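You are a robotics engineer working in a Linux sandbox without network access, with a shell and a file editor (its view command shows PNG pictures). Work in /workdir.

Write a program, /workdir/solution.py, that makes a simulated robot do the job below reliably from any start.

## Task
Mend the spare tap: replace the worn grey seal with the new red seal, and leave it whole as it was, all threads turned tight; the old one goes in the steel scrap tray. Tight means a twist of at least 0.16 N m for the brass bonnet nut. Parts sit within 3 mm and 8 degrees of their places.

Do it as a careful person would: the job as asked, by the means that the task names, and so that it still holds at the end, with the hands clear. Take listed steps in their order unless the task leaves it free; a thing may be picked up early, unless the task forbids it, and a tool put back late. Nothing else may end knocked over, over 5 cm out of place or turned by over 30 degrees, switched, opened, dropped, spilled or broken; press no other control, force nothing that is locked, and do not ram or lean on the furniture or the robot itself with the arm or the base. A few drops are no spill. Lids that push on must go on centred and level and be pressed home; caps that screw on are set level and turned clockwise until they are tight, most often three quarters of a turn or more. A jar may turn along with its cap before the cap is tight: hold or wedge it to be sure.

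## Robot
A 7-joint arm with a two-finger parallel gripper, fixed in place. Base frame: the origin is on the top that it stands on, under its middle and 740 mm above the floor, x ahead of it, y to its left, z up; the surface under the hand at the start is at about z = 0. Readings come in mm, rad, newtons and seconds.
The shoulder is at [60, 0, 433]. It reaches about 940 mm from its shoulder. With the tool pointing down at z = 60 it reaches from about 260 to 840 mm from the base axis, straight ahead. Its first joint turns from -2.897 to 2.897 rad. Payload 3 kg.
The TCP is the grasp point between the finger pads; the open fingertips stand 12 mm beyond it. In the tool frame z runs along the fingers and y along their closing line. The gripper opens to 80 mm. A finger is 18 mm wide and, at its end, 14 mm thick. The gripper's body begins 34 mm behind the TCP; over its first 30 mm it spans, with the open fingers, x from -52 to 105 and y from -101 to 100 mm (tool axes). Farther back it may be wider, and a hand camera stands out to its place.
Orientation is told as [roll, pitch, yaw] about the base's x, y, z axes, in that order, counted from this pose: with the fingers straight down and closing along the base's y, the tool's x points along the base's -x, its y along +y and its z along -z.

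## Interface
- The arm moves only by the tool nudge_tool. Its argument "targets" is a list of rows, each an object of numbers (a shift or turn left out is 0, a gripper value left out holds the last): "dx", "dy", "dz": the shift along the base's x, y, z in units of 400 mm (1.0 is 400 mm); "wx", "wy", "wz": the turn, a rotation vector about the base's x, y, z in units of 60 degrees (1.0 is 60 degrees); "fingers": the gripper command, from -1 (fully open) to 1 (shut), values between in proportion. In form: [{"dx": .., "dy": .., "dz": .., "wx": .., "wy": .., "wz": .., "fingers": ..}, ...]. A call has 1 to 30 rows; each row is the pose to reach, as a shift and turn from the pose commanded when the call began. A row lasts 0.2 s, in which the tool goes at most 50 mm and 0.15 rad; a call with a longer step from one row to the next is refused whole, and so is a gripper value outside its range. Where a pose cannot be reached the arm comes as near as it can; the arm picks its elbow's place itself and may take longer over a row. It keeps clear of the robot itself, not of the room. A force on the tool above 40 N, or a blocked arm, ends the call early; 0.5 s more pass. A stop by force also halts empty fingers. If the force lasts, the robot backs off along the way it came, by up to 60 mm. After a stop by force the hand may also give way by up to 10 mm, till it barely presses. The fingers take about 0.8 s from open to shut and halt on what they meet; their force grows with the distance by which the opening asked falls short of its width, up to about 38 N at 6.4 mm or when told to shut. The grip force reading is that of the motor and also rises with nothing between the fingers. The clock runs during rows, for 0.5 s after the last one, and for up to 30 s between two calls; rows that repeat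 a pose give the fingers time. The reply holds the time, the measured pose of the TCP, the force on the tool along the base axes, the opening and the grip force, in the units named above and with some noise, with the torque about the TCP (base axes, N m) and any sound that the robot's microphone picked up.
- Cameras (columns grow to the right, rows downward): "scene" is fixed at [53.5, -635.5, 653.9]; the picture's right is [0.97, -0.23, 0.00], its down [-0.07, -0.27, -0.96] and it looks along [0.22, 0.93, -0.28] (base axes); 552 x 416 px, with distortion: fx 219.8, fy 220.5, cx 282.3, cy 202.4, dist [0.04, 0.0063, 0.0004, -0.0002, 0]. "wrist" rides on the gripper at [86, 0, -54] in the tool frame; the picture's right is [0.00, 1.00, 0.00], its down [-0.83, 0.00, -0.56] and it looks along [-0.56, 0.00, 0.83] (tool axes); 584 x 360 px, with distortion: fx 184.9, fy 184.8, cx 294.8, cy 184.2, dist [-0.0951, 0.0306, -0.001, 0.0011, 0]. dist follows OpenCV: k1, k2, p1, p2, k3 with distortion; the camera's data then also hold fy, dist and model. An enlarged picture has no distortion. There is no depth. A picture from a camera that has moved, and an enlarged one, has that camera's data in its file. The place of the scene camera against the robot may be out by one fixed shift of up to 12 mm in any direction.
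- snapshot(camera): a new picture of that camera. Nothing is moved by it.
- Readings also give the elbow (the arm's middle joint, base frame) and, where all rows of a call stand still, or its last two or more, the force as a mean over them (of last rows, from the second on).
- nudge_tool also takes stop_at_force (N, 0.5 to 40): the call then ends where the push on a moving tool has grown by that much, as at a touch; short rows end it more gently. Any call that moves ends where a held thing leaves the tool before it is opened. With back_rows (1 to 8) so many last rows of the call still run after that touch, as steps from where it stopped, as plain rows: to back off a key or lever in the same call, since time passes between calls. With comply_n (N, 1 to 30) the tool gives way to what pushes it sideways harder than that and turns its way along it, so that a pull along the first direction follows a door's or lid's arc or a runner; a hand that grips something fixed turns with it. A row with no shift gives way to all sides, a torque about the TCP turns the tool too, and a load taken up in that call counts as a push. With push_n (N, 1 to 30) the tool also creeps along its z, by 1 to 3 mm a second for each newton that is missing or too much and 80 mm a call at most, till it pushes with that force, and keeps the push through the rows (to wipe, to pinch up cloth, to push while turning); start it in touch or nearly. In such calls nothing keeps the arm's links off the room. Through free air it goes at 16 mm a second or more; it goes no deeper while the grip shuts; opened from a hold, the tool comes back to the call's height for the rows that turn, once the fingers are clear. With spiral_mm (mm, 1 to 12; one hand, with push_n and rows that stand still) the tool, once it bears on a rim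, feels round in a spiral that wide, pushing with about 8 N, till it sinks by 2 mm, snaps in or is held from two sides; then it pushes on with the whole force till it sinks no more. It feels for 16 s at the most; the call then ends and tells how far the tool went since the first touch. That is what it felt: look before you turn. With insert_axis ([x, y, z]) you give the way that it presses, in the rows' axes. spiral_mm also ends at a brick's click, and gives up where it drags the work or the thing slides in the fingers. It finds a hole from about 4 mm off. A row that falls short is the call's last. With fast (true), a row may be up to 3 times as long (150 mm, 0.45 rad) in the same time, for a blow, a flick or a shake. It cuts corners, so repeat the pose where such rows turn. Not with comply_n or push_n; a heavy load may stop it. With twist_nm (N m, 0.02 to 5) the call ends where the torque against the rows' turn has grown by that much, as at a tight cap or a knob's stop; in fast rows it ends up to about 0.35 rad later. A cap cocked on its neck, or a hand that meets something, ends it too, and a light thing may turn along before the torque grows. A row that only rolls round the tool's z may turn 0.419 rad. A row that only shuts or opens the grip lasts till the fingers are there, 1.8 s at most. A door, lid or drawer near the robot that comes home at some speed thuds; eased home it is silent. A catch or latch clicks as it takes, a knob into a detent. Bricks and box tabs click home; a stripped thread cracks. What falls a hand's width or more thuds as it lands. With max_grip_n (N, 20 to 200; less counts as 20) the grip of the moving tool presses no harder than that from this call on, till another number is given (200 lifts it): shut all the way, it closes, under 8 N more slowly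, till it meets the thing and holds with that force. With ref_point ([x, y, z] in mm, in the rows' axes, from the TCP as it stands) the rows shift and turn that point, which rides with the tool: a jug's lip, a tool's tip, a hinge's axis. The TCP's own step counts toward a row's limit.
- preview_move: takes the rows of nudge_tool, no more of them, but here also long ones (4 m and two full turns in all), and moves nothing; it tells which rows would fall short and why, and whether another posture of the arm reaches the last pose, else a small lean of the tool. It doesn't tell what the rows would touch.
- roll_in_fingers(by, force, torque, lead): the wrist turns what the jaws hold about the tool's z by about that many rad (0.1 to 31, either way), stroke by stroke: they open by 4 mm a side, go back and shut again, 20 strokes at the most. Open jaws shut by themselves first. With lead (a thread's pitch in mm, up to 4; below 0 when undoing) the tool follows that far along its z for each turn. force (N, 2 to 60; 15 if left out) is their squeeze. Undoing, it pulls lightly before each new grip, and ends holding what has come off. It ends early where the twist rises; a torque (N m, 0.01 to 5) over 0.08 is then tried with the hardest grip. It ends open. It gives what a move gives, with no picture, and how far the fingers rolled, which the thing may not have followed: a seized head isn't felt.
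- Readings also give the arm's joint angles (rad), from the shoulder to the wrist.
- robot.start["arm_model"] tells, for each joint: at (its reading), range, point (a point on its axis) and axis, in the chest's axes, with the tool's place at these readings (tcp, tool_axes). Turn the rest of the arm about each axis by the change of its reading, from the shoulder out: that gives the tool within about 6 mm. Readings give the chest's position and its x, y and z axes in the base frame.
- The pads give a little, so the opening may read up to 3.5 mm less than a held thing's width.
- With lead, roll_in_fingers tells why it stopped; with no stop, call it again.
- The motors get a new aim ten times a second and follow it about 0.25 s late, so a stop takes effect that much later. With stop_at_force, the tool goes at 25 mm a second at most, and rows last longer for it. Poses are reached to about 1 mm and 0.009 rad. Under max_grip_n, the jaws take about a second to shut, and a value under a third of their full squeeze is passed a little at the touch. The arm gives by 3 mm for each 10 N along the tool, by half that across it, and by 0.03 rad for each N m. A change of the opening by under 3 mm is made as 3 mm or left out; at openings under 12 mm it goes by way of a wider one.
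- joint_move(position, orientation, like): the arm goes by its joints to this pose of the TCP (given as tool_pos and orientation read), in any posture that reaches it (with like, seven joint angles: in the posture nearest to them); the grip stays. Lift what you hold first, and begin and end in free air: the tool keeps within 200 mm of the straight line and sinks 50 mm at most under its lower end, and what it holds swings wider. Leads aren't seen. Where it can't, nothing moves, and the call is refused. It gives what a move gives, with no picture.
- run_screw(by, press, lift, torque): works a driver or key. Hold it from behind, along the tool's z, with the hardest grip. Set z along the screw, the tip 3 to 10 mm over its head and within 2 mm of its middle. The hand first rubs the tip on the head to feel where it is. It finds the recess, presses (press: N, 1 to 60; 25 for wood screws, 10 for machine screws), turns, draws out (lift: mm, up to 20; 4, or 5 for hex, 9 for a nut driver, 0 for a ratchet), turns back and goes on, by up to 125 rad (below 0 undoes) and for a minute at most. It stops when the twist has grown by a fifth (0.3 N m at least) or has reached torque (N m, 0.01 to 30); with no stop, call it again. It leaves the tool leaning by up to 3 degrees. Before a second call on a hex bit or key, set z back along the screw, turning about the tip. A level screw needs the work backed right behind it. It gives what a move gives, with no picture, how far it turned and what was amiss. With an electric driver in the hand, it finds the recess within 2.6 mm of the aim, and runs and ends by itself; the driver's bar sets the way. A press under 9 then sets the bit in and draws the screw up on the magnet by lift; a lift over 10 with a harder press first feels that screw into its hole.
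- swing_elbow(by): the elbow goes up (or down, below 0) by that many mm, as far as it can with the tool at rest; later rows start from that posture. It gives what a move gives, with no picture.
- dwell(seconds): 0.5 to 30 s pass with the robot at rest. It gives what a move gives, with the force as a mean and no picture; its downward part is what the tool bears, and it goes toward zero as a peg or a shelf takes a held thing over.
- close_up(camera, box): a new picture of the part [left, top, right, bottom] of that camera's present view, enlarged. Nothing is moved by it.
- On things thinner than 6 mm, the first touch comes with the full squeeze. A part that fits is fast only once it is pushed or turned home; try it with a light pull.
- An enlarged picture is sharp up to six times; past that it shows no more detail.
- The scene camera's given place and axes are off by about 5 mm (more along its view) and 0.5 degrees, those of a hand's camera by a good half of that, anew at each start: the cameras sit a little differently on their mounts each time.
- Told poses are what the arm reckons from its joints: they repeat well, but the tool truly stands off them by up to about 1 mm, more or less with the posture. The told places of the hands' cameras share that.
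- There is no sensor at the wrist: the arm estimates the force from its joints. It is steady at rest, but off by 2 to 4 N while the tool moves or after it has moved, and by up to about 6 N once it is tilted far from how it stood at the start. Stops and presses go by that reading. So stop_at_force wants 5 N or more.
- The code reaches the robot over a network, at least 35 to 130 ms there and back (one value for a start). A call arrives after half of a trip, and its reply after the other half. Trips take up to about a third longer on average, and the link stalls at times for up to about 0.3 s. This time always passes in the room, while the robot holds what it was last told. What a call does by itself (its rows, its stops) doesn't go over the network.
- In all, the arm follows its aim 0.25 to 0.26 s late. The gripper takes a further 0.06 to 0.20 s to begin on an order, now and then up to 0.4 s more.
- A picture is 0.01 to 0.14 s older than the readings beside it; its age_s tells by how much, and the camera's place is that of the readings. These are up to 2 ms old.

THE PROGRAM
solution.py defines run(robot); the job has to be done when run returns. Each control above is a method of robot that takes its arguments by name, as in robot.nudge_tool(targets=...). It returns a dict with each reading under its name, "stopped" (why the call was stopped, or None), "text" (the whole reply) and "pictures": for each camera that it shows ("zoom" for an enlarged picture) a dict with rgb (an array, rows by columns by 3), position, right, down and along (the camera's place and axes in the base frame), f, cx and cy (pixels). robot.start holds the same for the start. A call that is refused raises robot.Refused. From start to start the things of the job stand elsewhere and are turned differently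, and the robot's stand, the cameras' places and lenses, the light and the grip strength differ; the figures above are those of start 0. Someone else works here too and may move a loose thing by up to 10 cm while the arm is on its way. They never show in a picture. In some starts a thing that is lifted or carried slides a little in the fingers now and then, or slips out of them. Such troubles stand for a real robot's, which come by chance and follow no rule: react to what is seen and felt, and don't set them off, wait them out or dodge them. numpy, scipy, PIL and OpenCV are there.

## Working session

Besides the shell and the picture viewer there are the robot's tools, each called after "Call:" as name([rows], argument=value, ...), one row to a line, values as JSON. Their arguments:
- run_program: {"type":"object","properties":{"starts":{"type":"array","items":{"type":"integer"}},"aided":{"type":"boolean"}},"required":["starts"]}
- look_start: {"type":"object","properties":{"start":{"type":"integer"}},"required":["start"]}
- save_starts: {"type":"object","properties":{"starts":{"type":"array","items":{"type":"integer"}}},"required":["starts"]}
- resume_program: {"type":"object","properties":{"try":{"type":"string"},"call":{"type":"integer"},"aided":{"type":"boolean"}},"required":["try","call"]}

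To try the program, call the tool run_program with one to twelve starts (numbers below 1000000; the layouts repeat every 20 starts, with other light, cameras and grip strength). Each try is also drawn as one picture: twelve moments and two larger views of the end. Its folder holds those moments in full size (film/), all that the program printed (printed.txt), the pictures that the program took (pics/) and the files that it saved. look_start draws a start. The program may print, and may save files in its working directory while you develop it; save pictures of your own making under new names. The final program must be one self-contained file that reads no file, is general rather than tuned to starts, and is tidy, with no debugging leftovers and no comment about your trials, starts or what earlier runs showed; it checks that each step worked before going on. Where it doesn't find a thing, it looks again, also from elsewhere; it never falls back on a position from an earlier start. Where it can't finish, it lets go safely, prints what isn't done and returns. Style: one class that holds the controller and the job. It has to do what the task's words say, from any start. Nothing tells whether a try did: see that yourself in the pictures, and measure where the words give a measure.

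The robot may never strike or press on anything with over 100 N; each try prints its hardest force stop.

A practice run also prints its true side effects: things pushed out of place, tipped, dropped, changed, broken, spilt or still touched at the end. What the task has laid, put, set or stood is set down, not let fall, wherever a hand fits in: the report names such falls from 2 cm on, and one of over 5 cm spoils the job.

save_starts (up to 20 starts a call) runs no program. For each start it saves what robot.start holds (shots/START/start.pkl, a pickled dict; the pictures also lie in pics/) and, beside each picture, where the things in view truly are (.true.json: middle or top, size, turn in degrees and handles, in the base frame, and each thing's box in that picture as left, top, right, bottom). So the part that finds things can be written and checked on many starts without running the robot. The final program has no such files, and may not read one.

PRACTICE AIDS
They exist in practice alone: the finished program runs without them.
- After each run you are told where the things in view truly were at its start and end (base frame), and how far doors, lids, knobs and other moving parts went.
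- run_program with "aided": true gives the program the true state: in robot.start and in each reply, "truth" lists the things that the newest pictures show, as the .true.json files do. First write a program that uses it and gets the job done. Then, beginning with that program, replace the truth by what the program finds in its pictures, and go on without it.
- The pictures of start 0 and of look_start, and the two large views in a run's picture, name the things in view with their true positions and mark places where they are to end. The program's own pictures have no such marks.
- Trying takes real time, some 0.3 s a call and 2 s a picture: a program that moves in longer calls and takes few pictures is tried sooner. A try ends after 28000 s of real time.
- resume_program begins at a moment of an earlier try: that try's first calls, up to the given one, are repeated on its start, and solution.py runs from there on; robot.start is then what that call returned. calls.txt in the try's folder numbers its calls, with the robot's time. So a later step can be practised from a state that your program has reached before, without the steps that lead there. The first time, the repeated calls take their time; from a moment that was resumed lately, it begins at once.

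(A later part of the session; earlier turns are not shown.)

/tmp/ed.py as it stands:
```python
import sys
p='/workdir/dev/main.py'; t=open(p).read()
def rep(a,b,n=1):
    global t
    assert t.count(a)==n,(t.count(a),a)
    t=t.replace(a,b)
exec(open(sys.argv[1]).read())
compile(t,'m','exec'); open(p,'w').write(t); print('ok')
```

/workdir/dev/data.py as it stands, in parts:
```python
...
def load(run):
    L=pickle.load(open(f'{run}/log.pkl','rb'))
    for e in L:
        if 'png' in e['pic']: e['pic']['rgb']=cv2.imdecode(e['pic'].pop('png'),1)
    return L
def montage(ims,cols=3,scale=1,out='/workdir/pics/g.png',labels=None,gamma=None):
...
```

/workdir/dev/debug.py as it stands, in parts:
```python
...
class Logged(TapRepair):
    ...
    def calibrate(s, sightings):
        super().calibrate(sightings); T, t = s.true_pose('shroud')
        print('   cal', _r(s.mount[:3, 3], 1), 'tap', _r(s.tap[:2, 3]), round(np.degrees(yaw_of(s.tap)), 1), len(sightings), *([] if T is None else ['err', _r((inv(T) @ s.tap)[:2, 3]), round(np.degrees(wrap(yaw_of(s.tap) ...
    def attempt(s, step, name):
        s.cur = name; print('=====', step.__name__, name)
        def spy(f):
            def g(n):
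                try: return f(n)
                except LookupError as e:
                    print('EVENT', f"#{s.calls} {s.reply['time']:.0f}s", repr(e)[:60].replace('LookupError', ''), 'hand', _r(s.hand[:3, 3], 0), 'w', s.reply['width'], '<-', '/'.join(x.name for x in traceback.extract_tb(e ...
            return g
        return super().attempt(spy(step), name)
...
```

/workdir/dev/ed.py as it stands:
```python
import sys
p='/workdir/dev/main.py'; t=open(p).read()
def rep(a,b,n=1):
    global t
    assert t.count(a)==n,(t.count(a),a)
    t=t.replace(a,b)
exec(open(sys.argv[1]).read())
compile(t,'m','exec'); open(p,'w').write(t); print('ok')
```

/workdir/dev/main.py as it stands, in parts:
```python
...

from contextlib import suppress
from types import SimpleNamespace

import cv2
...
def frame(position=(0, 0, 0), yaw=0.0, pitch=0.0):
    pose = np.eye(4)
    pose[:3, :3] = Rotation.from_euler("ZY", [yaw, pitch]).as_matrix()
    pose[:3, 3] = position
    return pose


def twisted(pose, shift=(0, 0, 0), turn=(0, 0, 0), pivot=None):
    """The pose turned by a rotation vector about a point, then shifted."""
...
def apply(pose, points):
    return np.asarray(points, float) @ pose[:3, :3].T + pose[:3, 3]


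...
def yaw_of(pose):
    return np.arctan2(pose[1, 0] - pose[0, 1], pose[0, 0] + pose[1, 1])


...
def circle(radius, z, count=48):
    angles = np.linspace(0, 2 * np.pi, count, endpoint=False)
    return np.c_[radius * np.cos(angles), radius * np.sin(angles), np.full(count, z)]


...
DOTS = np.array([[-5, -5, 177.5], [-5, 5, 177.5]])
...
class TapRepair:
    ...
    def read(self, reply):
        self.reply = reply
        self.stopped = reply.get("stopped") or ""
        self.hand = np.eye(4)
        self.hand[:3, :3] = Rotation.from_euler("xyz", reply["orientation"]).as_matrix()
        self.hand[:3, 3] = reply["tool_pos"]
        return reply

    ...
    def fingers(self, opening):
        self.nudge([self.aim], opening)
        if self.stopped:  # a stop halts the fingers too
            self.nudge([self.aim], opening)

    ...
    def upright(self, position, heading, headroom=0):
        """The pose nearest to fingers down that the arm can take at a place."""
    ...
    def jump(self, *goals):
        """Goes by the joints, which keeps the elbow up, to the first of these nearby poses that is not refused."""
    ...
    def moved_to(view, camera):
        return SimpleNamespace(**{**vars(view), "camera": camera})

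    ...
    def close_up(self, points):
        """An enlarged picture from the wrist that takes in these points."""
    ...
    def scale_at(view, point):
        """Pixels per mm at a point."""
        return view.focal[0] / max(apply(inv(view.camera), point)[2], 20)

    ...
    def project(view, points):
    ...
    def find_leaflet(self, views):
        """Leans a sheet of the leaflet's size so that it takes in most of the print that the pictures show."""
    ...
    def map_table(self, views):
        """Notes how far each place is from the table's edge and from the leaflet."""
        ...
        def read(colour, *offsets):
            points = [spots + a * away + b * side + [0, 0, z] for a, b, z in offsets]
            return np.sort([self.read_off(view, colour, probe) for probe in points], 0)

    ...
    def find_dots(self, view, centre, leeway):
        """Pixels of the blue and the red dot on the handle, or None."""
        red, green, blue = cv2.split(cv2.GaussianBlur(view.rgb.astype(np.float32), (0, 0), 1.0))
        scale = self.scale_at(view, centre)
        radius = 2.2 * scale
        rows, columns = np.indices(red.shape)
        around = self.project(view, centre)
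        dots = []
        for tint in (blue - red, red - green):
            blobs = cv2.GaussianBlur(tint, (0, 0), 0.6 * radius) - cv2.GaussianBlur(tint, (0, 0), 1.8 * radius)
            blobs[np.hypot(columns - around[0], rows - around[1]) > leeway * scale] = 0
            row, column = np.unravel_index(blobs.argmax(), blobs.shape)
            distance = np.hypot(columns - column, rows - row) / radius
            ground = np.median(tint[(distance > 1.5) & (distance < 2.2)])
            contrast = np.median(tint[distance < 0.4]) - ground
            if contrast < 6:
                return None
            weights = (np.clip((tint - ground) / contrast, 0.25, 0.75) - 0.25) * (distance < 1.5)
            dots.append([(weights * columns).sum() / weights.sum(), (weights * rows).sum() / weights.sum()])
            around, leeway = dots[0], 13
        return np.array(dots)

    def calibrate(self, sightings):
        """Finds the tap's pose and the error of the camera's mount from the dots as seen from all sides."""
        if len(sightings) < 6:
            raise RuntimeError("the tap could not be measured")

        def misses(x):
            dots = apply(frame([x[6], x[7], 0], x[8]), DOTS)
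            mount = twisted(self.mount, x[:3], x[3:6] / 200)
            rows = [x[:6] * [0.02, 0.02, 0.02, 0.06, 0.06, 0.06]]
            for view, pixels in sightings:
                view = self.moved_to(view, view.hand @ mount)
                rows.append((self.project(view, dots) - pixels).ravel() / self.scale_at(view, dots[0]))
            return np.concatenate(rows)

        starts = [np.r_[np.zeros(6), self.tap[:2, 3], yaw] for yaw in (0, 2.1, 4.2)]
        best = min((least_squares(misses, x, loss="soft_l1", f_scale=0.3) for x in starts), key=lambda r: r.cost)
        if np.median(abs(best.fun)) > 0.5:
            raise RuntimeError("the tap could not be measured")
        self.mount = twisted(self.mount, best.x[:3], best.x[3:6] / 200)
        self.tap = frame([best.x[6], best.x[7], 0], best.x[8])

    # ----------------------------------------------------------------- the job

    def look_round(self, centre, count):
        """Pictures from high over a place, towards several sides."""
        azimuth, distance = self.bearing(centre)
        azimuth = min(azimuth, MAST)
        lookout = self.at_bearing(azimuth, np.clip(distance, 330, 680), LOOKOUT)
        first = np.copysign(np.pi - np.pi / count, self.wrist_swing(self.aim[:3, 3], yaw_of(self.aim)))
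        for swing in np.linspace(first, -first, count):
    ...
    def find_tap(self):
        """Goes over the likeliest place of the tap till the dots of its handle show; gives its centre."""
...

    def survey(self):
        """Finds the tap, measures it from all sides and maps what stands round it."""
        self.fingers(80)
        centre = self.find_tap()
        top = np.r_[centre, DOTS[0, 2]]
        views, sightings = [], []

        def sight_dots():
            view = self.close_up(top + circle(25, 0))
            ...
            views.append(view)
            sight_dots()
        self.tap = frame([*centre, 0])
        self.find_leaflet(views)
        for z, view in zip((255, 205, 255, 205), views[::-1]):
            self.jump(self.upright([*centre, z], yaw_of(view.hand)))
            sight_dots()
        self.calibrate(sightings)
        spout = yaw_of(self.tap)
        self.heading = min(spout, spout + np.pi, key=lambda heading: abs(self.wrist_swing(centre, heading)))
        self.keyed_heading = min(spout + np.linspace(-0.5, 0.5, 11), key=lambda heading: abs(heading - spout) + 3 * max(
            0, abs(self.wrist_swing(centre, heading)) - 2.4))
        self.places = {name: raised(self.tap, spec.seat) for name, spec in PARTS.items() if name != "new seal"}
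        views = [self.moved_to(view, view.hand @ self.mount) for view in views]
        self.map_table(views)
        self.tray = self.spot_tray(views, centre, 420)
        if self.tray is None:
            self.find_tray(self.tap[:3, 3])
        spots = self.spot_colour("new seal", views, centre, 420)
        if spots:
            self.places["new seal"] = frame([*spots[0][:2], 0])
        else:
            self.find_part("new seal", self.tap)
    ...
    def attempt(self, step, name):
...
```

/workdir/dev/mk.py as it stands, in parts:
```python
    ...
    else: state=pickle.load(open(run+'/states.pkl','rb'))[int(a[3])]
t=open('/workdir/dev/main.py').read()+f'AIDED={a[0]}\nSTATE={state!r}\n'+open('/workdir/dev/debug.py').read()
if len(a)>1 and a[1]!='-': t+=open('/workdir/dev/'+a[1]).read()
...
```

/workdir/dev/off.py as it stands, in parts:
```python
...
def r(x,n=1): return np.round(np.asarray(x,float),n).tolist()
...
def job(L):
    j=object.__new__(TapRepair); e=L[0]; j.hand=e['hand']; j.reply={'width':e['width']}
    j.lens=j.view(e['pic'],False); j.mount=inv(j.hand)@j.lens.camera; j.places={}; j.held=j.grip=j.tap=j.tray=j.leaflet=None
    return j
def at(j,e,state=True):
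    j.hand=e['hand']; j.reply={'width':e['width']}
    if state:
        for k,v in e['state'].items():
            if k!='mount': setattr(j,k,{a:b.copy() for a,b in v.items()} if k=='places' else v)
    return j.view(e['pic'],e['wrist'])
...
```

Call:
run_program(starts=[206,207,208,209,210,211,212,213,214,215,216,217], aided=true)

```text
start 206: the program ran to its end; ended at 426 s after 239 calls; force stops 0; side effects: none; picture: runs/066_start206/film.png
truly, at the start (base frame, mm): new red seal middle [166.0, 703.0, 5.0], turned 70.0 degrees; black tap handle middle [276.0, 420.0, 163.0], turned -160.0 degrees; black shroud middle [265.0, 450.0, 109.0], turned -160.0 degrees; scrap top [249.0, 609.0, 4.0], turned 163.0 degrees
truly, at the end (base frame, mm): new red seal middle [166.0, 703.0, 5.0], turned 70.0 degrees; blue tap cartridge middle [264.0, 452.0, 134.0], turned -160.0 degrees; black tap handle middle [139.0, 396.0, 12.0], turned 20.0 degrees; black shroud middle [265.0, 450.0, 109.0], turned -160.0 degrees; scrap top [249.0, 609.0, 4.0], turned 163.0 degrees; leaflet middle [533.0, 454.0, 133.0], turned -76.0 degrees; steel scrap tray middle [249.0, 609.0, 11.0], turned 163.0 degrees
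look_in_hand
EVENT recognise handle [307.0, 336.0, 12.0] 0.48 None ([139.0, 396.0, 12.0], 20.0, 0)
EVENT recognise handle [151.0, 375.0, 12.0] 0.93 None ([139.0, 396.0, 12.0], 20.0, 0)
EVENT recognise handle [136.0, 423.0, 12.0] 0.78 None ([139.0, 396.0, 12.0], 20.0, 0)
EVENT recognise handle [161.0, 383.0, 12.0] 0.93 None ([139.0, 396.0, 12.0], 20.0, 0)
EVENT recognise handle [311.0, 332.0, 12.0] 0.48 None ([139.0, 396.0, 12.0], 20.0, 0)
EVENT recognise handle [130.0, 363.0, 12.0] 0.95 None ([139.0, 396.0, 12.0], 20.0, 0)
EVENT recognise handle [106.0, 408.0, 12.0] 0.7 None ([139.0, 396.0, 12.0], 20.0, 0)
EVENT recognise handle [85.0, 339.0, 12.0] 0.76 None ([139.0, 396.0, 12.0], 20.0, 0)
EVENT recognise handle [161.0, 383.0, 12.0] 0.93 None ([139.0, 396.0, 12.0], 20.0, 0)
EVENT recognise handle [311.0, 335.0, 12.0] 0.5 None ([139.0, 396.0, 12.0], 20.0, 0)
EVENT recognise handle [518.0, 140.0, 12.0] 0.71 ([423.0, 245.0, 18.0], 'yaw', -13, 'tilt', 76) ([139.0, 396.0, 12.0], 20.0, 0)
EVENT #124 232s ('the shroud is not where it was') hand [266.0, 448.0, 211.0] w 74.5 <- take_off/move_aside/pick/reach_for/measure
EVENT recognise shroud [86.0, 239.0, 15.0] 0.18 None ([265.0, 450.0, 109.0], -160.0, 0)
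EVENT recognise shroud [167.0, 383.0, 15.0] 0.38 None ([265.0, 450.0, 109.0], -160.0, 0)
EVENT recognise shroud [311.0, 335.0, 15.0] 0.52 None ([265.0, 450.0, 109.0], -160.0, 0)
EVENT recognise shroud [497.0, 89.0, 15.0] 0.38 None ([265.0, 450.0, 109.0], -160.0, 0)
EVENT recognise shroud [161.0, 386.0, 15.0] 0.39 None ([265.0, 450.0, 109.0], -160.0, 0)
EVENT recognise shroud [41.0, 806.0, 15.0] 0.15 None ([265.0, 450.0, 109.0], -160.0, 0)
EVENT recognise shroud [172.0, 353.0, 15.0] 0.36 None ([265.0, 450.0, 109.0], -160.0, 0)
EVENT recognise shroud [304.0, 344.0, 15.0] 0.49 None ([265.0, 450.0, 109.0], -160.0, 0)
EVENT recognise shroud [157.0, 401.0, 15.0] 0.3 None ([265.0, 450.0, 109.0], -160.0, 0)
EVENT recognise shroud [149.0, 412.0, 15.0] 0.28 None ([265.0, 450.0, 109.0], -160.0, 0)
EVENT recognise shroud [275.0, 586.0, 15.0] 0.5 None ([265.0, 450.0, 109.0], -160.0, 0)
EVENT recognise shroud [278.0, 637.0, 15.0] 0.6 None ([265.0, 450.0, 109.0], -160.0, 0)
EVENT recognise shroud [137.0, 386.0, 15.0] 0.3 None ([265.0, 450.0, 109.0], -160.0, 0)
EVENT recognise shroud [-277.0, 182.0, 15.0] 0.41 None ([265.0, 450.0, 109.0], -160.0, 0)
EVENT recognise shroud [302.0, 347.0, 15.0] 0.5 None ([265.0, 450.0, 109.0], -160.0, 0)
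Stopped: the shroud was not found. 
cpu 36

start 207: the program ran to its end; ended at 668 s after 317 calls; force stops 2, the hardest at 40 N; side effects: none; picture: runs/066_start207/film.png
truly, at the start (base frame, mm): new red seal middle [332.0, -209.0, 5.0], turned 132.0 degrees; black tap handle middle [428.0, -321.0, 163.0], turned -115.0 degrees; black shroud middle [400.0, -307.0, 109.0], turned -115.0 degrees; scrap top [189.0, -291.0, 4.0], turned 127.0 degrees; steel scrap tray middle [189.0, -291.0, 11.0], turned 127.0 degrees
truly, at the end (base frame, mm): black tap handle middle [428.0, -320.0, 164.0], turned -114.0 degrees; black shroud middle [400.0, -307.0, 109.0], turned -115.0 degrees; worn grey seal middle [187.0, -291.0, 9.0], turned -113.0 degrees; scrap top [189.0, -291.0, 4.0], turned 127.0 degrees; steel scrap tray middle [189.0, -291.0, 11.0], turned 127.0 degrees; leaflet middle [637.0, -71.0, 133.0], turned -48.0 degrees
The tap is mended.
cpu 9

start 208: the program ran to its end; ended at 666 s after 324 calls; force stops 0; side effects: none; picture: runs/066_start208/film.png
truly, at the start (base frame, mm): new red seal middle [30.0, -485.0, 5.0], turned -39.0 degrees; black tap handle middle [176.0, -580.0, 163.0], turned -160.0 degrees; black shroud middle [165.0, -550.0, 109.0], turned -160.0 degrees; scrap top [86.0, -352.0, 4.0], turned -177.0 degrees; steel scrap tray middle [86.0, -352.0, 11.0], turned -177.0 degrees
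truly, at the end (base frame, mm): black tap handle middle [175.0, -579.0, 164.0], turned -160.0 degrees; black shroud middle [165.0, -550.0, 109.0], turned -160.0 degrees; leaflet middle [393.0, -530.0, 133.0], turned -74.0 degrees; steel scrap tray middle [86.0, -352.0, 11.0], turned -177.0 degrees
The tap is mended.
cpu 9

start 209: the program ran to its end; ended at 656 s after 321 calls; force stops 0; side effects: none; picture: runs/066_start209/film.png
truly, at the start (base frame, mm): new red seal middle [352.0, -221.0, 5.0], turned 173.0 degrees; black tap handle middle [499.0, -250.0, 163.0], turned -115.0 degrees; black shroud middle [470.0, -237.0, 109.0], turned -115.0 degrees; scrap top [402.0, -92.0, 4.0], turned -30.0 degrees; leaflet middle [599.0, -19.0, 133.0], turned -50.0 degrees; steel scrap tray middle [402.0, -92.0, 11.0], turned -30.0 degrees
truly, at the end (base frame, mm): black tap handle middle [499.0, -249.0, 165.0], turned -115.0 degrees; black shroud middle [470.0, -237.0, 109.0], turned -115.0 degrees; worn grey seal middle [401.0, -92.0, 9.0], turned -112.0 degrees; scrap top [402.0, -92.0, 4.0], turned -30.0 degrees; leaflet middle [599.0, -19.0, 133.0], turned -50.0 degrees; steel scrap tray middle [402.0, -92.0, 11.0], turned -30.0 degrees
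The tap is mended.
cpu 9

start 210: the program ran to its end; ended at 685 s after 332 calls; force stops 0; side effects: none; picture: runs/066_start210/film.png
truly, at the start (base frame, mm): new red seal middle [212.0, -372.0, 5.0], turned 148.0 degrees; black tap handle middle [126.0, -430.0, 163.0], turned -160.0 degrees; black shroud middle [115.0, -400.0, 109.0], turned -160.0 degrees; scrap top [80.0, -261.0, 4.0], turned -19.0 degrees; steel scrap tray middle [80.0, -261.0, 11.0], turned -19.0 degrees
truly, at the end (base frame, mm): black tap handle middle [126.0, -430.0, 165.0], turned -160.0 degrees; black shroud middle [115.0, -400.0, 109.0], turned -160.0 degrees; worn grey seal middle [77.0, -262.0, 9.0], turned -139.0 degrees; scrap top [80.0, -261.0, 4.0], turned -19.0 degrees; steel scrap tray middle [80.0, -261.0, 11.0], turned -19.0 degrees; leaflet middle [413.0, -203.0, 133.0], turned -78.0 degrees
The tap is mended.
cpu 9

start 211: the program ran to its end; ended at 827 s after 434 calls; force stops 0; side effects: none; picture: runs/066_start211/film.png
truly, at the start (base frame, mm): new red seal middle [322.0, 545.0, 5.0], turned 133.0 degrees; black tap handle middle [280.0, 385.0, 163.0], turned 155.0 degrees; black shroud middle [293.0, 414.0, 109.0], turned 155.0 degrees; scrap top [470.0, 605.0, 4.0], turned -135.0 degrees
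truly, at the end (base frame, mm): black tap handle middle [281.0, 384.0, 165.0], turned 157.0 degrees; black shroud middle [293.0, 414.0, 109.0], turned -175.0 degrees; worn grey seal middle [472.0, 605.0, 9.0], turned 145.0 degrees; scrap top [470.0, 605.0, 4.0], turned -135.0 degrees; steel scrap tray middle [470.0, 605.0, 11.0], turned -135.0 degrees; leaflet middle [617.0, 329.0, 133.0], turned -144.0 degrees
EVENT #69 101s ('the shroud clings to a finger') hand [184.0, 569.0, 71.0] w 74.8 <- take_off/move_aside/set_down/park/release
EVENT #319 651s ('the shroud slipped') hand [242.0, 506.0, 248.0] w 0.0 <- put_on/travel/jump
EVENT recognise shroud [173.0, 557.0, 15.0] 0.99 ([156.0, 560.0, 26.0], 'yaw', -17, 'tilt', 90) ([151.0, 561.0, 27.0], -107.0, 90)
EVENT recognise shroud [-20.0, 386.0, 15.0] 1.0 ([-20.0, 384.0, 41.0], 'yaw', -91, 'tilt', 0) ([-20.0, 384.0, 41.0], -62.0, 0)
The tap is mended.
cpu 12

start 212: the program ran to its end; ended at 807 s after 407 calls; force stops 1, the hardest at 50 N; side effects: none; picture: runs/066_start212/film.png
truly, at the start (base frame, mm): new red seal middle [594.0, 205.0, 5.0], turned 140.0 degrees; black tap handle middle [492.0, 102.0, 163.0], turned 155.0 degrees; black shroud middle [506.0, 131.0, 109.0], turned 155.0 degrees; scrap top [682.0, 322.0, 4.0], turned -135.0 degrees
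truly, at the end (base frame, mm): black tap handle middle [492.0, 102.0, 165.0], turned 155.0 degrees; black shroud middle [506.0, 131.0, 109.0], turned 146.0 degrees; worn grey seal middle [683.0, 323.0, 9.0], turned 167.0 degrees; scrap top [682.0, 322.0, 4.0], turned -135.0 degrees; leaflet middle [799.0, -1.0, 133.0], turned -138.0 degrees; steel scrap tray middle [682.0, 322.0, 11.0], turned -135.0 degrees
EVENT #36 42s ('the handle slipped') hand [489.0, 208.0, 201.0] w 0.0 <- take_off/move_aside/set_down/park/travel/jump
EVENT recognise handle [384.0, 367.0, 12.0] 0.97 ([378.0, 367.0, 12.0], 'yaw', -28, 'tilt', 0) ([393.0, 395.0, 12.0], -28.0, 0)
EVENT #211 404s ('the cartridge is not in the hand') hand [505.0, 130.0, 171.0] w 19.4 <- put_on/look_in_hand
EVENT recognise cartridge [372.0, -155.0, 15.0] 0.98 ([372.0, -155.0, 33.0], 'yaw', 87, 'tilt', 0) ([372.0, -154.0, 33.0], 175.0, 0)
EVENT #277 519s ('the nut slipped') hand [350.0, 239.0, 113.0] w 10.9 <- put_on/travel/go/slide
EVENT recognise nut [353.0, 239.0, 15.0] 1.0 ([351.0, 240.0, 31.0], 'yaw', -90, 'tilt', 0) ([351.0, 240.0, 31.0], 157.0, 0)
The tap is mended.
cpu 15

start 213: the program ran to its end; ended at 682 s after 322 calls; force stops 0; side effects: none; picture: runs/066_start213/film.png
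truly, at the start (base frame, mm): new red seal middle [527.0, 228.0, 5.0], turned -74.0 degrees; black tap handle middle [521.0, 124.0, 163.0], turned 110.0 degrees; black shroud middle [550.0, 135.0, 109.0], turned 110.0 degrees; scrap top [711.0, 77.0, 4.0], turned -64.0 degrees
truly, at the end (base frame, mm): black tap handle middle [521.0, 124.0, 165.0], turned 109.0 degrees; black shroud middle [550.0, 135.0, 109.0], turned 110.0 degrees; worn grey seal middle [710.0, 78.0, 9.0], turned 113.0 degrees; scrap top [711.0, 77.0, 4.0], turned -64.0 degrees; steel scrap tray middle [711.0, 77.0, 11.0], turned -64.0 degrees; leaflet middle [598.0, -190.0, 133.0], turned -175.0 degrees
The tap is mended.
cpu 9

start 214: the program ran to its end; ended at 678 s after 330 calls; force stops 0; side effects: none; picture: runs/066_start214/film.png
truly, at the start (base frame, mm): new red seal middle [0.0, -454.0, 5.0], turned 160.0 degrees; black tap handle middle [176.0, -530.0, 163.0], turned -160.0 degrees; black shroud middle [165.0, -500.0, 109.0], turned -160.0 degrees; scrap top [155.0, -240.0, 4.0], turned -90.0 degrees
truly, at the end (base frame, mm): black tap handle middle [176.0, -529.0, 164.0], turned -160.0 degrees; black shroud middle [165.0, -500.0, 109.0], turned -160.0 degrees; leaflet middle [438.0, -353.0, 133.0], turned -100.0 degrees
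The tap is mended.
cpu 9

start 215: the program ran to its end; ended at 703 s after 344 calls; force stops 0; side effects: none; picture: runs/066_start215/film.png
truly, at the start (base frame, mm): new red seal middle [165.0, 584.0, 5.0], turned -57.0 degrees; black tap handle middle [126.0, 470.0, 163.0], turned -160.0 degrees; black shroud middle [115.0, 500.0, 109.0], turned -160.0 degrees; scrap top [105.0, 760.0, 4.0], turned -90.0 degrees
truly, at the end (base frame, mm): black tap handle middle [126.0, 471.0, 165.0], turned -160.0 degrees; black shroud middle [115.0, 500.0, 109.0], turned -157.0 degrees; worn grey seal middle [105.0, 759.0, 9.0], turned -166.0 degrees; scrap top [105.0, 760.0, 4.0], turned -90.0 degrees; steel scrap tray middle [105.0, 760.0, 11.0], turned -90.0 degrees; leaflet middle [433.0, 688.0, 133.0], turned -97.0 degrees
EVENT #118 285s ('the cartridge slipped') hand [286.0, 296.0, 158.0] w 0.0 <- take_off/move_aside/set_down/park/travel/jump
EVENT recognise cartridge [283.0, 296.0, 15.0] 1.0 ([285.0, 299.0, 33.0], 'yaw', -46, 'tilt', 0) ([286.0, 300.0, 33.0], 135.0, 0)
The tap is mended.
cpu 11

start 216: the program ran to its end; ended at 892 s after 449 calls; force stops 0; side effects: none; picture: runs/066_start216/film.png
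truly, at the start (base frame, mm): new red seal middle [329.0, 532.0, 5.0], turned -102.0 degrees; black tap handle middle [280.0, 385.0, 163.0], turned 155.0 degrees; black shroud middle [293.0, 414.0, 109.0], turned 155.0 degrees; scrap top [470.0, 605.0, 4.0], turned -135.0 degrees; leaflet middle [483.0, 196.0, 133.0], turned -152.0 degrees
truly, at the end (base frame, mm): black tap handle middle [280.0, 385.0, 165.0], turned 155.0 degrees; black shroud middle [293.0, 414.0, 109.0], turned 49.0 degrees; worn grey seal middle [470.0, 605.0, 9.0], turned -24.0 degrees; scrap top [470.0, 605.0, 4.0], turned -135.0 degrees; leaflet middle [483.0, 196.0, 133.0], turned -152.0 degrees; steel scrap tray middle [470.0, 605.0, 11.0], turned -135.0 degrees
EVENT #63 96s ('the shroud clings to a finger') hand [184.0, 570.0, 70.0] w 75.1 <- take_off/move_aside/set_down/park/release
EVENT #190 388s ('the old seal slipped') hand [376.0, 511.0, 140.0] w 0.0 <- scrap/travel/jump
EVENT recognise old seal [373.0, 511.0, 4.0] 1.0 ([374.0, 510.0, 4.0], 'yaw', -90, 'tilt', 0) ([375.0, 510.0, 5.0], -79.0, 0)
EVENT #365 763s ('the shroud did not go on') hand [184.0, 569.0, 118.0] w 75.1 <- put_on
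EVENT recognise shroud [187.0, 569.0, 15.0] 1.0 ([183.0, 570.0, 41.0], 'yaw', -88, 'tilt', 0) ([184.0, 570.0, 41.0], 166.0, 0)
The tap is mended.
cpu 12

start 217: the program ran to its end; ended at 672 s after 324 calls; force stops 0; side effects: none; picture: runs/066_start217/film.png
truly, at the start (base frame, mm): new red seal middle [453.0, -125.0, 5.0], turned -110.0 degrees; black tap handle middle [499.0, -250.0, 163.0], turned -115.0 degrees; black shroud middle [470.0, -237.0, 109.0], turned -115.0 degrees; scrap top [279.0, -60.0, 4.0], turned -45.0 degrees
truly, at the end (base frame, mm): black tap handle middle [498.0, -250.0, 165.0], turned -115.0 degrees; black shroud middle [470.0, -237.0, 109.0], turned -115.0 degrees; worn grey seal middle [277.0, -58.0, 9.0], turned -121.0 degrees; scrap top [279.0, -60.0, 4.0], turned -45.0 degrees; steel scrap tray middle [279.0, -60.0, 11.0], turned -45.0 degrees; leaflet middle [643.0, 52.0, 133.0], turned -49.0 degrees
The tap is mended.
cpu 9
```

```bash
cd /workdir; head -62 runs/066_start206/trace.txt | cut -c1-190; cat dev/show.py | head -20
```

```text
#1 1 survey/fingers [113.2, 384.7, 385.4] F [0.0, 0.0, 0.0] w 80.0 0.0 q [0.07, 0.04, 1.4]
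#2 3 survey/find_tap/look_round/travel/jump [181.7, 422.1, 385.4] F [-0.1, -0.5, -1.0] w 80.0 0.0 q [-0.02, -0.0, 1.51]
#3 5 survey/find_tap/look_round/travel/jump [259.8, 446.8, 384.9] F [-0.1, -2.4, -0.9] w 80.0 0.1 q [-0.06, -0.01, 1.58]
#4 7 survey/find_tap/look_round/travel/go/slide [261.5, 447.2, 349.8] F [-0.1, -0.8, -0.3] w 80.0 0.1 q [-0.06, -0.0, 1.57]
#7 9 survey/look_round/travel/jump [262.4, 449.8, 350.1] F [0.0, -0.5, -0.8] w 80.0 0.1 q [-0.06, -0.0, 1.57]
#10 12 survey/look_round/travel/jump [262.2, 449.8, 349.8] F [0.1, -0.5, -1.9] w 80.0 0.0 q [-0.05, -0.0, 0.0]
#13 15 survey/look_round/travel/jump [262.2, 449.9, 350.6] F [-0.2, -1.0, -1.3] w 80.0 0.0 q [-0.05, 0.0, -1.57]
#16 18 survey/look_round/travel/jump [262.1, 450.1, 350.3] F [-0.1, -1.0, -0.3] w 80.0 0.0 q [-0.05, -0.01, -3.14]
#19 20 survey/jump [262.1, 450.4, 254.9] F [-0.2, 0.0, -0.7] w 80.0 0.2 q [-0.03, 0.0, -3.14]
#21 23 survey/jump [262.4, 450.4, 205.0] F [-0.4, -0.4, -1.9] w 80.0 0.1 q [0.04, -0.02, -1.56]
#23 26 survey/jump [262.3, 449.8, 255.1] F [-0.4, -1.8, -1.6] w 80.0 0.0 q [-0.05, 0.01, -0.0]
#25 29 survey/jump [262.2, 449.8, 204.7] F [-0.8, -0.9, -0.9] w 80.0 0.0 q [-0.01, 0.0, 1.57]
   cal [-58.5, -0.2, 31.0] tap [265.5, 448.9] -75.0 8 err [1.2, 0.1] -5.0
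   survey tray [205.0, 867.0] seal [178.0, 666.0] leaflet [445.0, 429.0] tray err [-44.0, 258.0] seal err [12.0, -37.0]
===== take_off handle
#27 30 take_off/move_aside/pick/reach_for/travel/go/slide [262.2, 449.6, 212.7] F [-0.4, 0.9, -0.4] w 80.0 0.1 q [-0.01, 0.0, 1.57]
#28 38 take_off/move_aside/pick/reach_for/travel/jump [265.9, 448.5, 212.6] F [1.9, -0.5, -0.7] w 80.0 0.1 q [-0.01, 0.01, -3.34]
#29 39 take_off/move_aside/pick/reach_for/travel/go/slide [265.5, 448.7, 212.5] F [1.8, -0.2, -1.0] w 58.1 0.1 q [-0.01, 0.01, -3.34]
#30 40 take_off/move_aside/pick/reach_for/go/slide [265.5, 448.7, 212.5] F [1.7, -0.2, -0.9] w 58.1 0.0 q [-0.01, 0.01, -3.34]
#31 42 take_off/move_aside/pick/reach_for/slide [265.4, 448.8, 167.1] F [-1.1, -0.7, -1.7] w 58.1 0.2 q [0.0, 0.0, -3.33]
#32 44 take_off/move_aside/pick/close_on/fingers [265.4, 448.7, 167.1] F [-1.0, -0.8, -1.6] w 35.5 32.5 q [0.0, 0.0, -3.34]
#33 46 take_off/move_aside/pick/lift_off/slide [265.8, 449.3, 187.5] F [-1.6, -0.7, -1.4] w 35.5 32.6 q [0.01, -0.0, -3.33]
#34 47 take_off/move_aside/pick/lift_off/go/slide [265.7, 449.0, 191.3] F [-0.8, -2.0, -1.7] w 35.5 32.1 q [0.01, -0.0, -3.33]
   fit handle match 0.40 at [270.9, 453.6, 177.2] rel [-5.6, 4.0, -14.1] rot [29.6, -0.2] | err [-3.9, 5.0, -0.1] yaw -4.2 truetilt 4
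   fit handle match 0.40 at [268.7, 449.8, 172.1] rel [-1.4, 2.7, -19.2] rot [27.0, 1.4] | err [0.3, 3.7, -5.2] yaw -6.9 truetilt 4
   fit handle match 0.59 at [269.8, 451.7, 177.2] rel [-3.5, 3.3, -14.1] rot [25.9, -0.2] | err [-1.8, 4.3, -0.1] yaw -7.9 truetilt 4
EVENT #35 47s ('the handle is not in the hand') hand [266.0, 449.0, 191.0] w 35.5 <- take_off/move_aside/pick/look_in_hand
Trying again: the handle is not in the hand.
   fit handle match 0.37 at [269.5, 451.3, 173.8] rel [-3.1, 3.2, -17.5] rot [30.1, 3.0] | err [-1.4, 4.2, -3.5] yaw -3.7 truetilt 4
#37 49 recover/lower_by_feel/travel/go/slide [265.5, 448.7, 221.4] F [-0.8, 0.1, -1.8] w 35.5 32.6 q [0.02, -0.0, -3.33]
#38 54 recover/lower_by_feel/travel/jump [150.8, 369.1, 221.8] F [1.0, -1.7, -1.6] w 35.5 32.3 q [0.02, -0.01, 0.0]
#39 60 recover/lower_by_feel/slide [150.7, 369.3, 159.8] F [-0.2, 0.0, 0.1] w 35.5 32.9 q [0.02, -0.04, 0.03]
#40 65 recover/lower_by_feel/slide [150.7, 368.7, 96.8] F [1.0, -1.0, -3.2] w 35.5 32.7 q [-0.01, -0.0, 0.0]
#41 71 recover/lower_by_feel/slide [151.0, 368.9, 34.2] F [-0.4, -0.7, -0.7] w 35.5 33.0 q [-0.01, -0.01, 0.01]
#42 73 recover/lower_by_feel/slide [150.9, 369.1, 14.5] F [-1.3, -1.9, -1.4] w 35.5 32.2 q [-0.01, -0.01, 0.01] stopped in row 11: the force on the tool changed by as much as was asked
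#43 75 recover/fingers [151.0, 369.2, 14.6] F [-0.7, -1.7, -0.7] w 57.3 0.1 q [-0.01, -0.01, 0.01]
#44 76 recover/back_off/slide [150.5, 368.2, 55.0] F [-0.3, 0.3, 0.1] w 57.3 0.1 q [-0.01, -0.01, 0.01]
#45 78 recover/find_part/search_grounds/look_round/travel/go/slide [149.4, 368.4, 350.2] F [-0.5, 0.3, -1.8] w 57.3 0.1 q [0.03, 0.01, -0.0]
#46 80 recover/find_part/search_grounds/look_round/travel/jump [150.9, 368.8, 350.0] F [-1.6, 1.1, 0.5] w 57.3 0.1 q [-0.02, -0.01, 0.8]
#48 85 recover/find_part/search_grounds/look_round/travel/jump [150.7, 368.5, 349.6] F [0.2, -0.7, -1.4] w 57.3 0.0 q [0.01, 0.0, -2.36]
#50 87 recover/find_part/recognise/travel/jump [307.3, 335.5, 349.8] F [1.2, -0.2, -2.5] w 57.3 0.2 q [-0.02, -0.0, -1.48]
#51 92 recover/find_part/recognise/travel/go/slide [306.7, 335.9, 189.8] F [0.6, 0.0, 1.2] w 57.3 0.1 q [0.0, 0.0, -1.49]
   fit handle match 0.47 at [281.5, 341.3, 16.2] rel [22.2, 11.9, -173.7] rot [-31.0, 9.0] | err [-116.2, -67.3, 16.5] yaw -11.0 truetilt 0
   fit handle match 0.47 at [281.5, 341.3, 16.2] rel [22.2, 11.9, -173.7] rot [-31.0, 9.0] | err [-116.2, -67.3, 16.5] yaw -11.0 truetilt 0
   fit handle match 0.47 at [305.5, 354.3, 14.4] rel [12.6, -13.6, -175.4] rot [-12.7, 9.1] | err [-125.8, -92.8, 14.7] yaw 25.3 truetilt 0
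   fit handle match 0.47 at [305.5, 354.2, 14.5] rel [12.6, -13.6, -175.3] rot [-12.7, 9.1] | err [-125.8, -92.9, 14.9] yaw 25.3 truetilt 0
   fit handle match 0.41 at [296.9, 350.0, -0.3] rel [16.3, -4.8, -190.1] rot [-31.0, 0.0] | err [-122.1, -84.1, 0.1] yaw -2.1 truetilt 0
   fit handle match 0.34 at [286.8, 339.9, 14.4] rel [17.3, 9.5, -175.5] rot [-11.3, 9.1] | err [-121.1, -69.7, 14.7] yaw 8.7 truetilt 0
   fit handle match 0.34 at [286.8, 339.9, 14.5] rel [17.3, 9.5, -175.4] rot [-11.3, 9.1] | err [-121.1, -69.7, 14.8] yaw 8.7 truetilt 0
   fit handle match 0.36 at [289.4, 345.0, 22.7] rel [18.7, 4.0, -167.2] rot [24.5, 0.2] | err [-119.7, -75.3, 23.0] yaw -155.0 truetilt 0
EVENT recognise handle [307.0, 336.0, 12.0] 0.48 None ([139.0, 396.0, 12.0], 20.0, 0)
#53 96 recover/find_part/recognise/travel/jump [228.7, 363.6, 189.8] F [0.3, -0.2, -1.3] w 57.3 0.0 q [-0.03, -0.0, -0.35]
#54 98 recover/find_part/recognise/travel/jump [150.6, 375.0, 190.3] F [0.5, -0.3, -2.3] w 57.3 0.1 q [-0.03, 0.0, 0.76]
#55 100 recover/find_part/recognise/travel/go/slide [150.4, 375.4, 139.8] F [0.3, -1.1, -1.7] w 57.3 0.2 q [-0.01, 0.02, 0.75]
   fit handle match 0.53 at [138.9, 367.5, 9.4] rel [-14.3, -0.5, -130.4] rot [77.5, 9.1] | err [-8.6, 6.4, 9.2] yaw -8.7 truetilt 0
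   fit handle match 0.53 at [138.9, 367.5, 9.4] rel [-14.3, -0.5, -130.4] rot [77.5, 9.1] | err [-8.6, 6.4, 9.2] yaw -8.7 truetilt 0
   fit handle match 0.52 at [138.8, 367.5, 9.4] rel [-14.4, -0.5, -130.3] rot [77.4, 9.1] | err [-8.7, 6.4, 9.3] yaw -8.7 truetilt 0
   fit handle match 0.46 at [156.6, 373.1, 2.6] rel [3.5, -5.4, -137.2] rot [71.0, 0.1] | err [9.3, 1.4, 2.4] yaw 150.5 truetilt 0
   fit handle match 0.80 at [163.3, 374.8, -34.9] rel [10.0, -7.7, -174.7] rot [76.8, 0.1] | err [15.7, -0.8, -35.1] yaw -0.3 truetilt 0
   fit handle match 0.44 at [161.2, 373.5, 12.5] rel [7.7, -7.6, -127.3] rot [62.6, 9.1] | err [13.4, -0.7, 12.3] yaw -5.5 truetilt 0
   fit handle match 0.80 at [163.3, 374.8, -34.9] rel [10.0, -7.7, -174.7] rot [76.8, 0.1] | err [15.7, -0.8, -35.1] yaw -0.3 truetilt 0
   fit handle match 0.43 at [161.2, 373.5, 12.5] rel [7.7, -7.6, -127.3] rot [62.6, 9.1] | err [13.4, -0.7, 12.3] yaw -5.6 truetilt 0
from off import *
import sys,re
ims=[];lab=[]
L=load('/workdir/runs/'+sys.argv[1]); j=job(L)
for i,e in enumerate(L):
    if re.search(sys.argv[2],f"{e['name']} {e['tag']}"):
        j.mount=e['state']['mount']; v=at(j,e); im=v.rgb
        if e.get('fits') and not e['tag'].endswith('recognise'): im=overlay(j,v,PARTS[e['name']].pieces,e['fits'][-1][1])
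        elif e['tag'].endswith('recognise') and i+1<len(L) and e['name'] in L[i+1]['state']['places']: im=overlay(j,v,PARTS[e['name']].pieces,L[i+1]['state']['places'][e['name']])
        ims.append(im); lab.append(f"{e['call']} {e['tag'][-12:]}")
montage(ims[:int(sys.argv[5]) if len(sys.argv)>5 else 99],int(sys.argv[3]),float(sys.argv[4]),labels=lab,gamma=0.7)
```

```bash
cd /workdir; cat > /tmp/a.py <<'EOF'
from off import *
L=load('/workdir/runs/066_start206'); j=job(L); m0=j.mount.copy(); print('mount',r(m0[:3,3]))
S=[]; ims=[]
for e in L:
    if e['tag']=='survey' and 'dist' not in e['pic']:
        v=at(j,e); top=np.r_[e['hand'][:2,3],177.5]; d=j.find_dots(v,top,18)
        im=v.rgb.copy()
        if d is not None:
            S.append((v,d))
            for p,c in zip(d,((0,255,255),(255,255,0))): cv2.circle(im,tuple(int(x) for x in p),22,c,1)
        ims.append(im)
montage(ims,4,0.55,gamma=0.7)
import scipy.optimize as so
def ls(f,x,**k):
    res=so.least_squares(f,x,**k); print(r(res.x,2),round(res.cost,3),r(np.median(abs(res.fun)),2),res.nfev); print('   ',r(res.fun[6:],1)); return res
M.least_squares=ls
j.tap=frame([262.3,450,0]); j.calibrate(S)
EOF
./p /tmp/a.py; grep -h "   cal" runs/0[4-6]*/trace.txt | awk '{gsub(/[\[\],]/,""); print $2,$3,$4}' | sort -n | awk 'NR<=2 || NR>0{a[NR]=$0} END{print NR; for(i=1;i<=3;i++)print a[i]; for(i=NR-3;i<=NR;i++)print a[i]}'
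```

```text
mount [-87.1, -0.9, 54.2]
[28.56, 0.67, -23.15, 3.47, 17.34, 0.06, 265.55, 448.93, -1.31] 12.769 0.42 25
    [-0.2, -0.5, 0.1, 1.2, 0.2, -0.0, -1.4, 0.5, 0.1, 0.4, -0.2, -1.4, -0.4, 0.1, 1.2, -0.4, 0.3, -0.0, 2.6, -1.2, 1.6, 6.3, -0.2, 3.9, 2.0, -0.2, -0.3, 0.9, -7.4, -8.0, -4.3, -0.1]
[28.56, 0.67, -23.15, 3.47, 17.34, 0.06, 265.55, 448.93, 4.97] 12.769 0.42 33
    [-0.2, -0.5, 0.1, 1.2, 0.2, -0.0, -1.4, 0.5, 0.1, 0.4, -0.2, -1.4, -0.4, 0.1, 1.2, -0.4, 0.3, -0.0, 2.6, -1.2, 1.6, 6.3, -0.2, 3.9, 2.0, -0.2, -0.3, 0.9, -7.4, -8.0, -4.3, -0.1]
[28.56, 0.67, -23.15, 3.47, 17.34, 0.06, 265.55, 448.93, 4.97] 12.769 0.42 26
    [-0.2, -0.5, 0.1, 1.2, 0.2, -0.0, -1.4, 0.5, 0.1, 0.4, -0.2, -1.4, -0.4, 0.1, 1.2, -0.4, 0.3, -0.0, 2.6, -1.2, 1.6, 6.3, -0.2, 3.9, 2.0, -0.2, -0.3, 0.9, -7.4, -8.0, -4.3, -0.1]
113
-91.0 1.3 59.5
-90.4 -0.9 59.7
-90.0 1.0 55.0
-80.7 0.8 50.5
-80.5 0.1 48.0
-80.3 -1.9 51.0
-58.5 -0.2 31.0
```

View /workdir/pics/g.png

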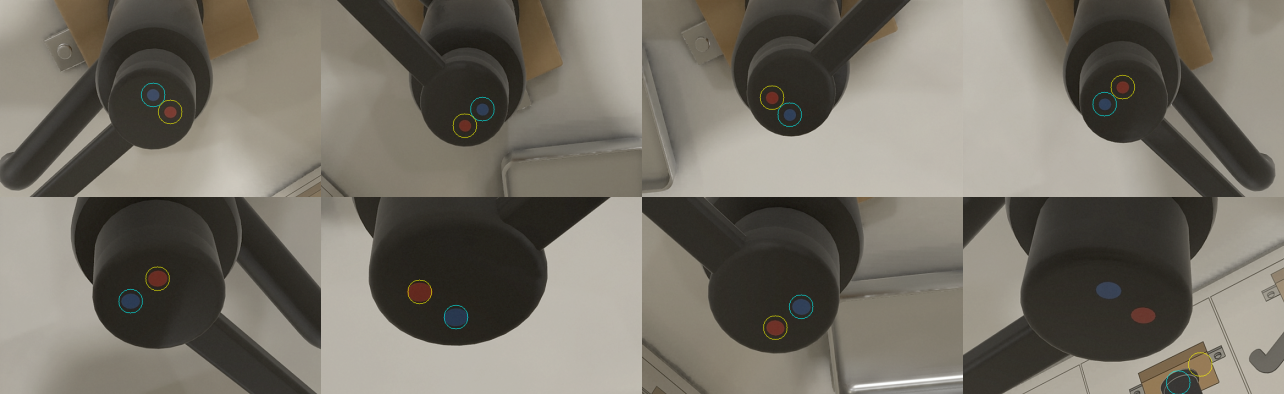

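```bash
cd /workdir; cat > /tmp/e.py <<'EOF'
rep('''from contextlib import suppress
''','''from contextlib import suppress
from itertools import combinations
''')
rep('''            blobs = cv2.GaussianBlur(tint, (0, 0), 0.6 * radius) - cv2.GaussianBlur(tint, (0, 0), 1.8 * radius)
            blobs[np.hypot(columns - around[0], rows - around[1]) > leeway * scale] = 0
            row, column = np.unravel_index(blobs.argmax(), blobs.shape)
''','''            near = np.hypot(columns - around[0], rows - around[1]) < leeway * scale
            tint = np.maximum(tint, np.median(tint[near]))
            blobs = cv2.GaussianBlur(tint, (0, 0), 0.6 * radius) - cv2.GaussianBlur(tint, (0, 0), 1.8 * radius)
            row, column = np.unravel_index((blobs * near).argmax(), blobs.shape)
''')
old=open('/workdir/dev/main.py').read()
a=old.index('    def calibrate(self, sightings):'); b=old.index('    # ----------------------------------------------------------------- the job')
rep(old[a:b],'''    def calibrate(self, sightings):
        """Finds the tap's pose and the error of the camera's mount from the dots as seen from all sides.

        Sightings that disagree with the rest are left out; False if too few agree.
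        """
        def misses(x, chosen):
            dots = apply(frame([x[6], x[7], 0], x[8]), DOTS)
            mount = twisted(self.mount, x[:3], x[3:6] / 200)
            rows = [x[:6] * [0.02, 0.02, 0.02, 0.06, 0.06, 0.06]]
            for view, pixels in chosen:
                view = self.moved_to(view, view.hand @ mount)
                rows.append((self.project(view, dots) - pixels).ravel() / self.scale_at(view, dots[0]))
            return np.concatenate(rows)

        starts = [np.r_[np.zeros(6), self.tap[:2, 3], yaw] for yaw in (0, 2.1, 4.2)]
        for count in range(len(sightings), 5, -1):
            fits = [least_squares(misses, x, loss="soft_l1", f_scale=0.3, args=[chosen])
                    for chosen in combinations(sightings, count) for x in starts]
            best = min(fits, key=lambda result: result.cost)
            if abs(best.fun).max() < 1.5:
                self.mount = twisted(self.mount, best.x[:3], best.x[3:6] / 200)
                self.tap = frame([best.x[6], best.x[7], 0], best.x[8])
                return True
        return False

''')
a=old.index('    def survey(self):'); b=old.index('        spout = yaw_of(self.tap)\n')
rep(old[a:b],'''    def measure_tap(self):
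        """Finds the tap and looks at it from all sides; gives the pictures taken from high over it."""
        def sight_dots():
            view = self.close_up(top + circle(25, 0))
            dots = self.find_dots(view, top, 18)
            if dots is not None:
                sightings.append((view, dots))

        for lowest in 205, 220, 235:
            top, views, sightings = np.r_[self.find_tap(), DOTS[0, 2]], [], []
            for view in self.look_round(top, 4):
                views.append(view)
                sight_dots()
            self.tap = frame([*top[:2], 0])
            self.find_leaflet(views)
            for higher, view in zip((50, 0, 50, 0), views[::-1]):
                self.jump(self.upright([*top[:2], lowest + higher], yaw_of(view.hand)))
                sight_dots()
            if self.calibrate(sightings):
                return [self.moved_to(view, view.hand @ self.mount) for view in views]
        raise RuntimeError("the tap could not be measured")

    def survey(self):
        """Measures the tap and maps what stands round it."""
        self.fingers(80)
        views = self.measure_tap()
        centre = self.tap[:2, 3]
''')
rep('''        views = [self.moved_to(view, view.hand @ self.mount) for view in views]
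        self.map_table(views)''','''        self.map_table(views)''')
EOF
python3 dev/ed.py /tmp/e.py
sed -i "s/        super().calibrate(sightings); T, t = s.true_pose('shroud')/        ok = super().calibrate(sightings); T, t = s.true_pose('shroud')/" dev/debug.py
python3 - <<'EOF'
t=open('/workdir/dev/debug.py').read()
t=t.replace("    def attempt(s, step, name):","        return ok\n    def attempt(s, step, name):",1)
open('/workdir/dev/debug.py','w').write(t)
EOF
cat > /tmp/a.py <<'EOF'
from off import *
import glob,pickle,time,re
import scipy.optimize as so
rows=[]
for run in sorted(glob.glob('/workdir/runs/0[4-6]*')):
    try: L=pickle.load(open(run+'/log.pkl','rb'))
    except Exception: continue
    E=[e for e in L if e['tag']=='survey' and 'dist' not in e['pic']]
    if len(E)<8: continue
    for e in E+[L[0]]:
        if 'png' in e['pic']: e['pic']['rgb']=cv2.imdecode(e['pic'].pop('png'),1)
    j=job(L); m0=j.mount.copy(); S=[]
    c=E[-1]['state']['tap'][:2,3]
    for e in E:
        v=at(j,e); d=j.find_dots(v,np.r_[c,177.5],18)
        if d is not None: S.append((v,d))
    fits=[]
    def ls(f,x,**k):
        res=so.least_squares(f,x,**k); fits.append(res); return res
    M.least_squares=ls; j.tap=frame([*c,0]); ok=j.calibrate(S)
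    b=min([f for f in fits if len(f.fun)==len(fits[-1].fun)],key=lambda f:f.cost)
    m=re.search(r'cal \[(.*?)\] tap \[(.*?)\] (\S+)',open(run+'/trace.txt').read())
    d=norm(np.array(eval(m[2]))-j.tap[:2,3]); dm=norm(np.array(eval(m[1]))-j.mount[:3,3])
    rows.append((abs(b.fun).max(),run[-12:],ok,len(S),len(fits),round(d,2),round(dm,2),r(j.mount[:3,3])))
rows.sort(reverse=True); print(len(rows))
for x in rows[:6]: print(round(x[0],2),*x[1:])
print('odd:'); 
for x in rows:
    if x[3]!=8 or x[4]!=3 or x[5]>0.15 or x[6]>0.5: print(round(x[0],2),*x[1:])
EOF
./p /tmp/a.py
```

```text
ok
113
0.67 048_start141 True 8 3 0.03 0.07 [-86.1, 0.6, 52.6]
0.67 061_start190 True 8 3 0.04 0.05 [-82.4, -0.4, 55.2]
0.65 065_start198 True 8 3 0.03 0.06 [-80.3, -1.9, 51.0]
0.62 054_start151 True 8 27 0.11 1.77 [-90.8, 1.5, 58.7]
0.53 046_start118 True 8 3 0.03 0.05 [-86.5, -0.6, 54.7]
0.46 040_start112 True 8 3 0.03 0.06 [-86.0, 3.0, 51.0]
odd:
0.62 054_start151 True 8 27 0.11 1.77 [-90.8, 1.5, 58.7]
0.23 066_start206 True 8 3 1.06 39.81 [-89.0, 3.6, 56.3]
```

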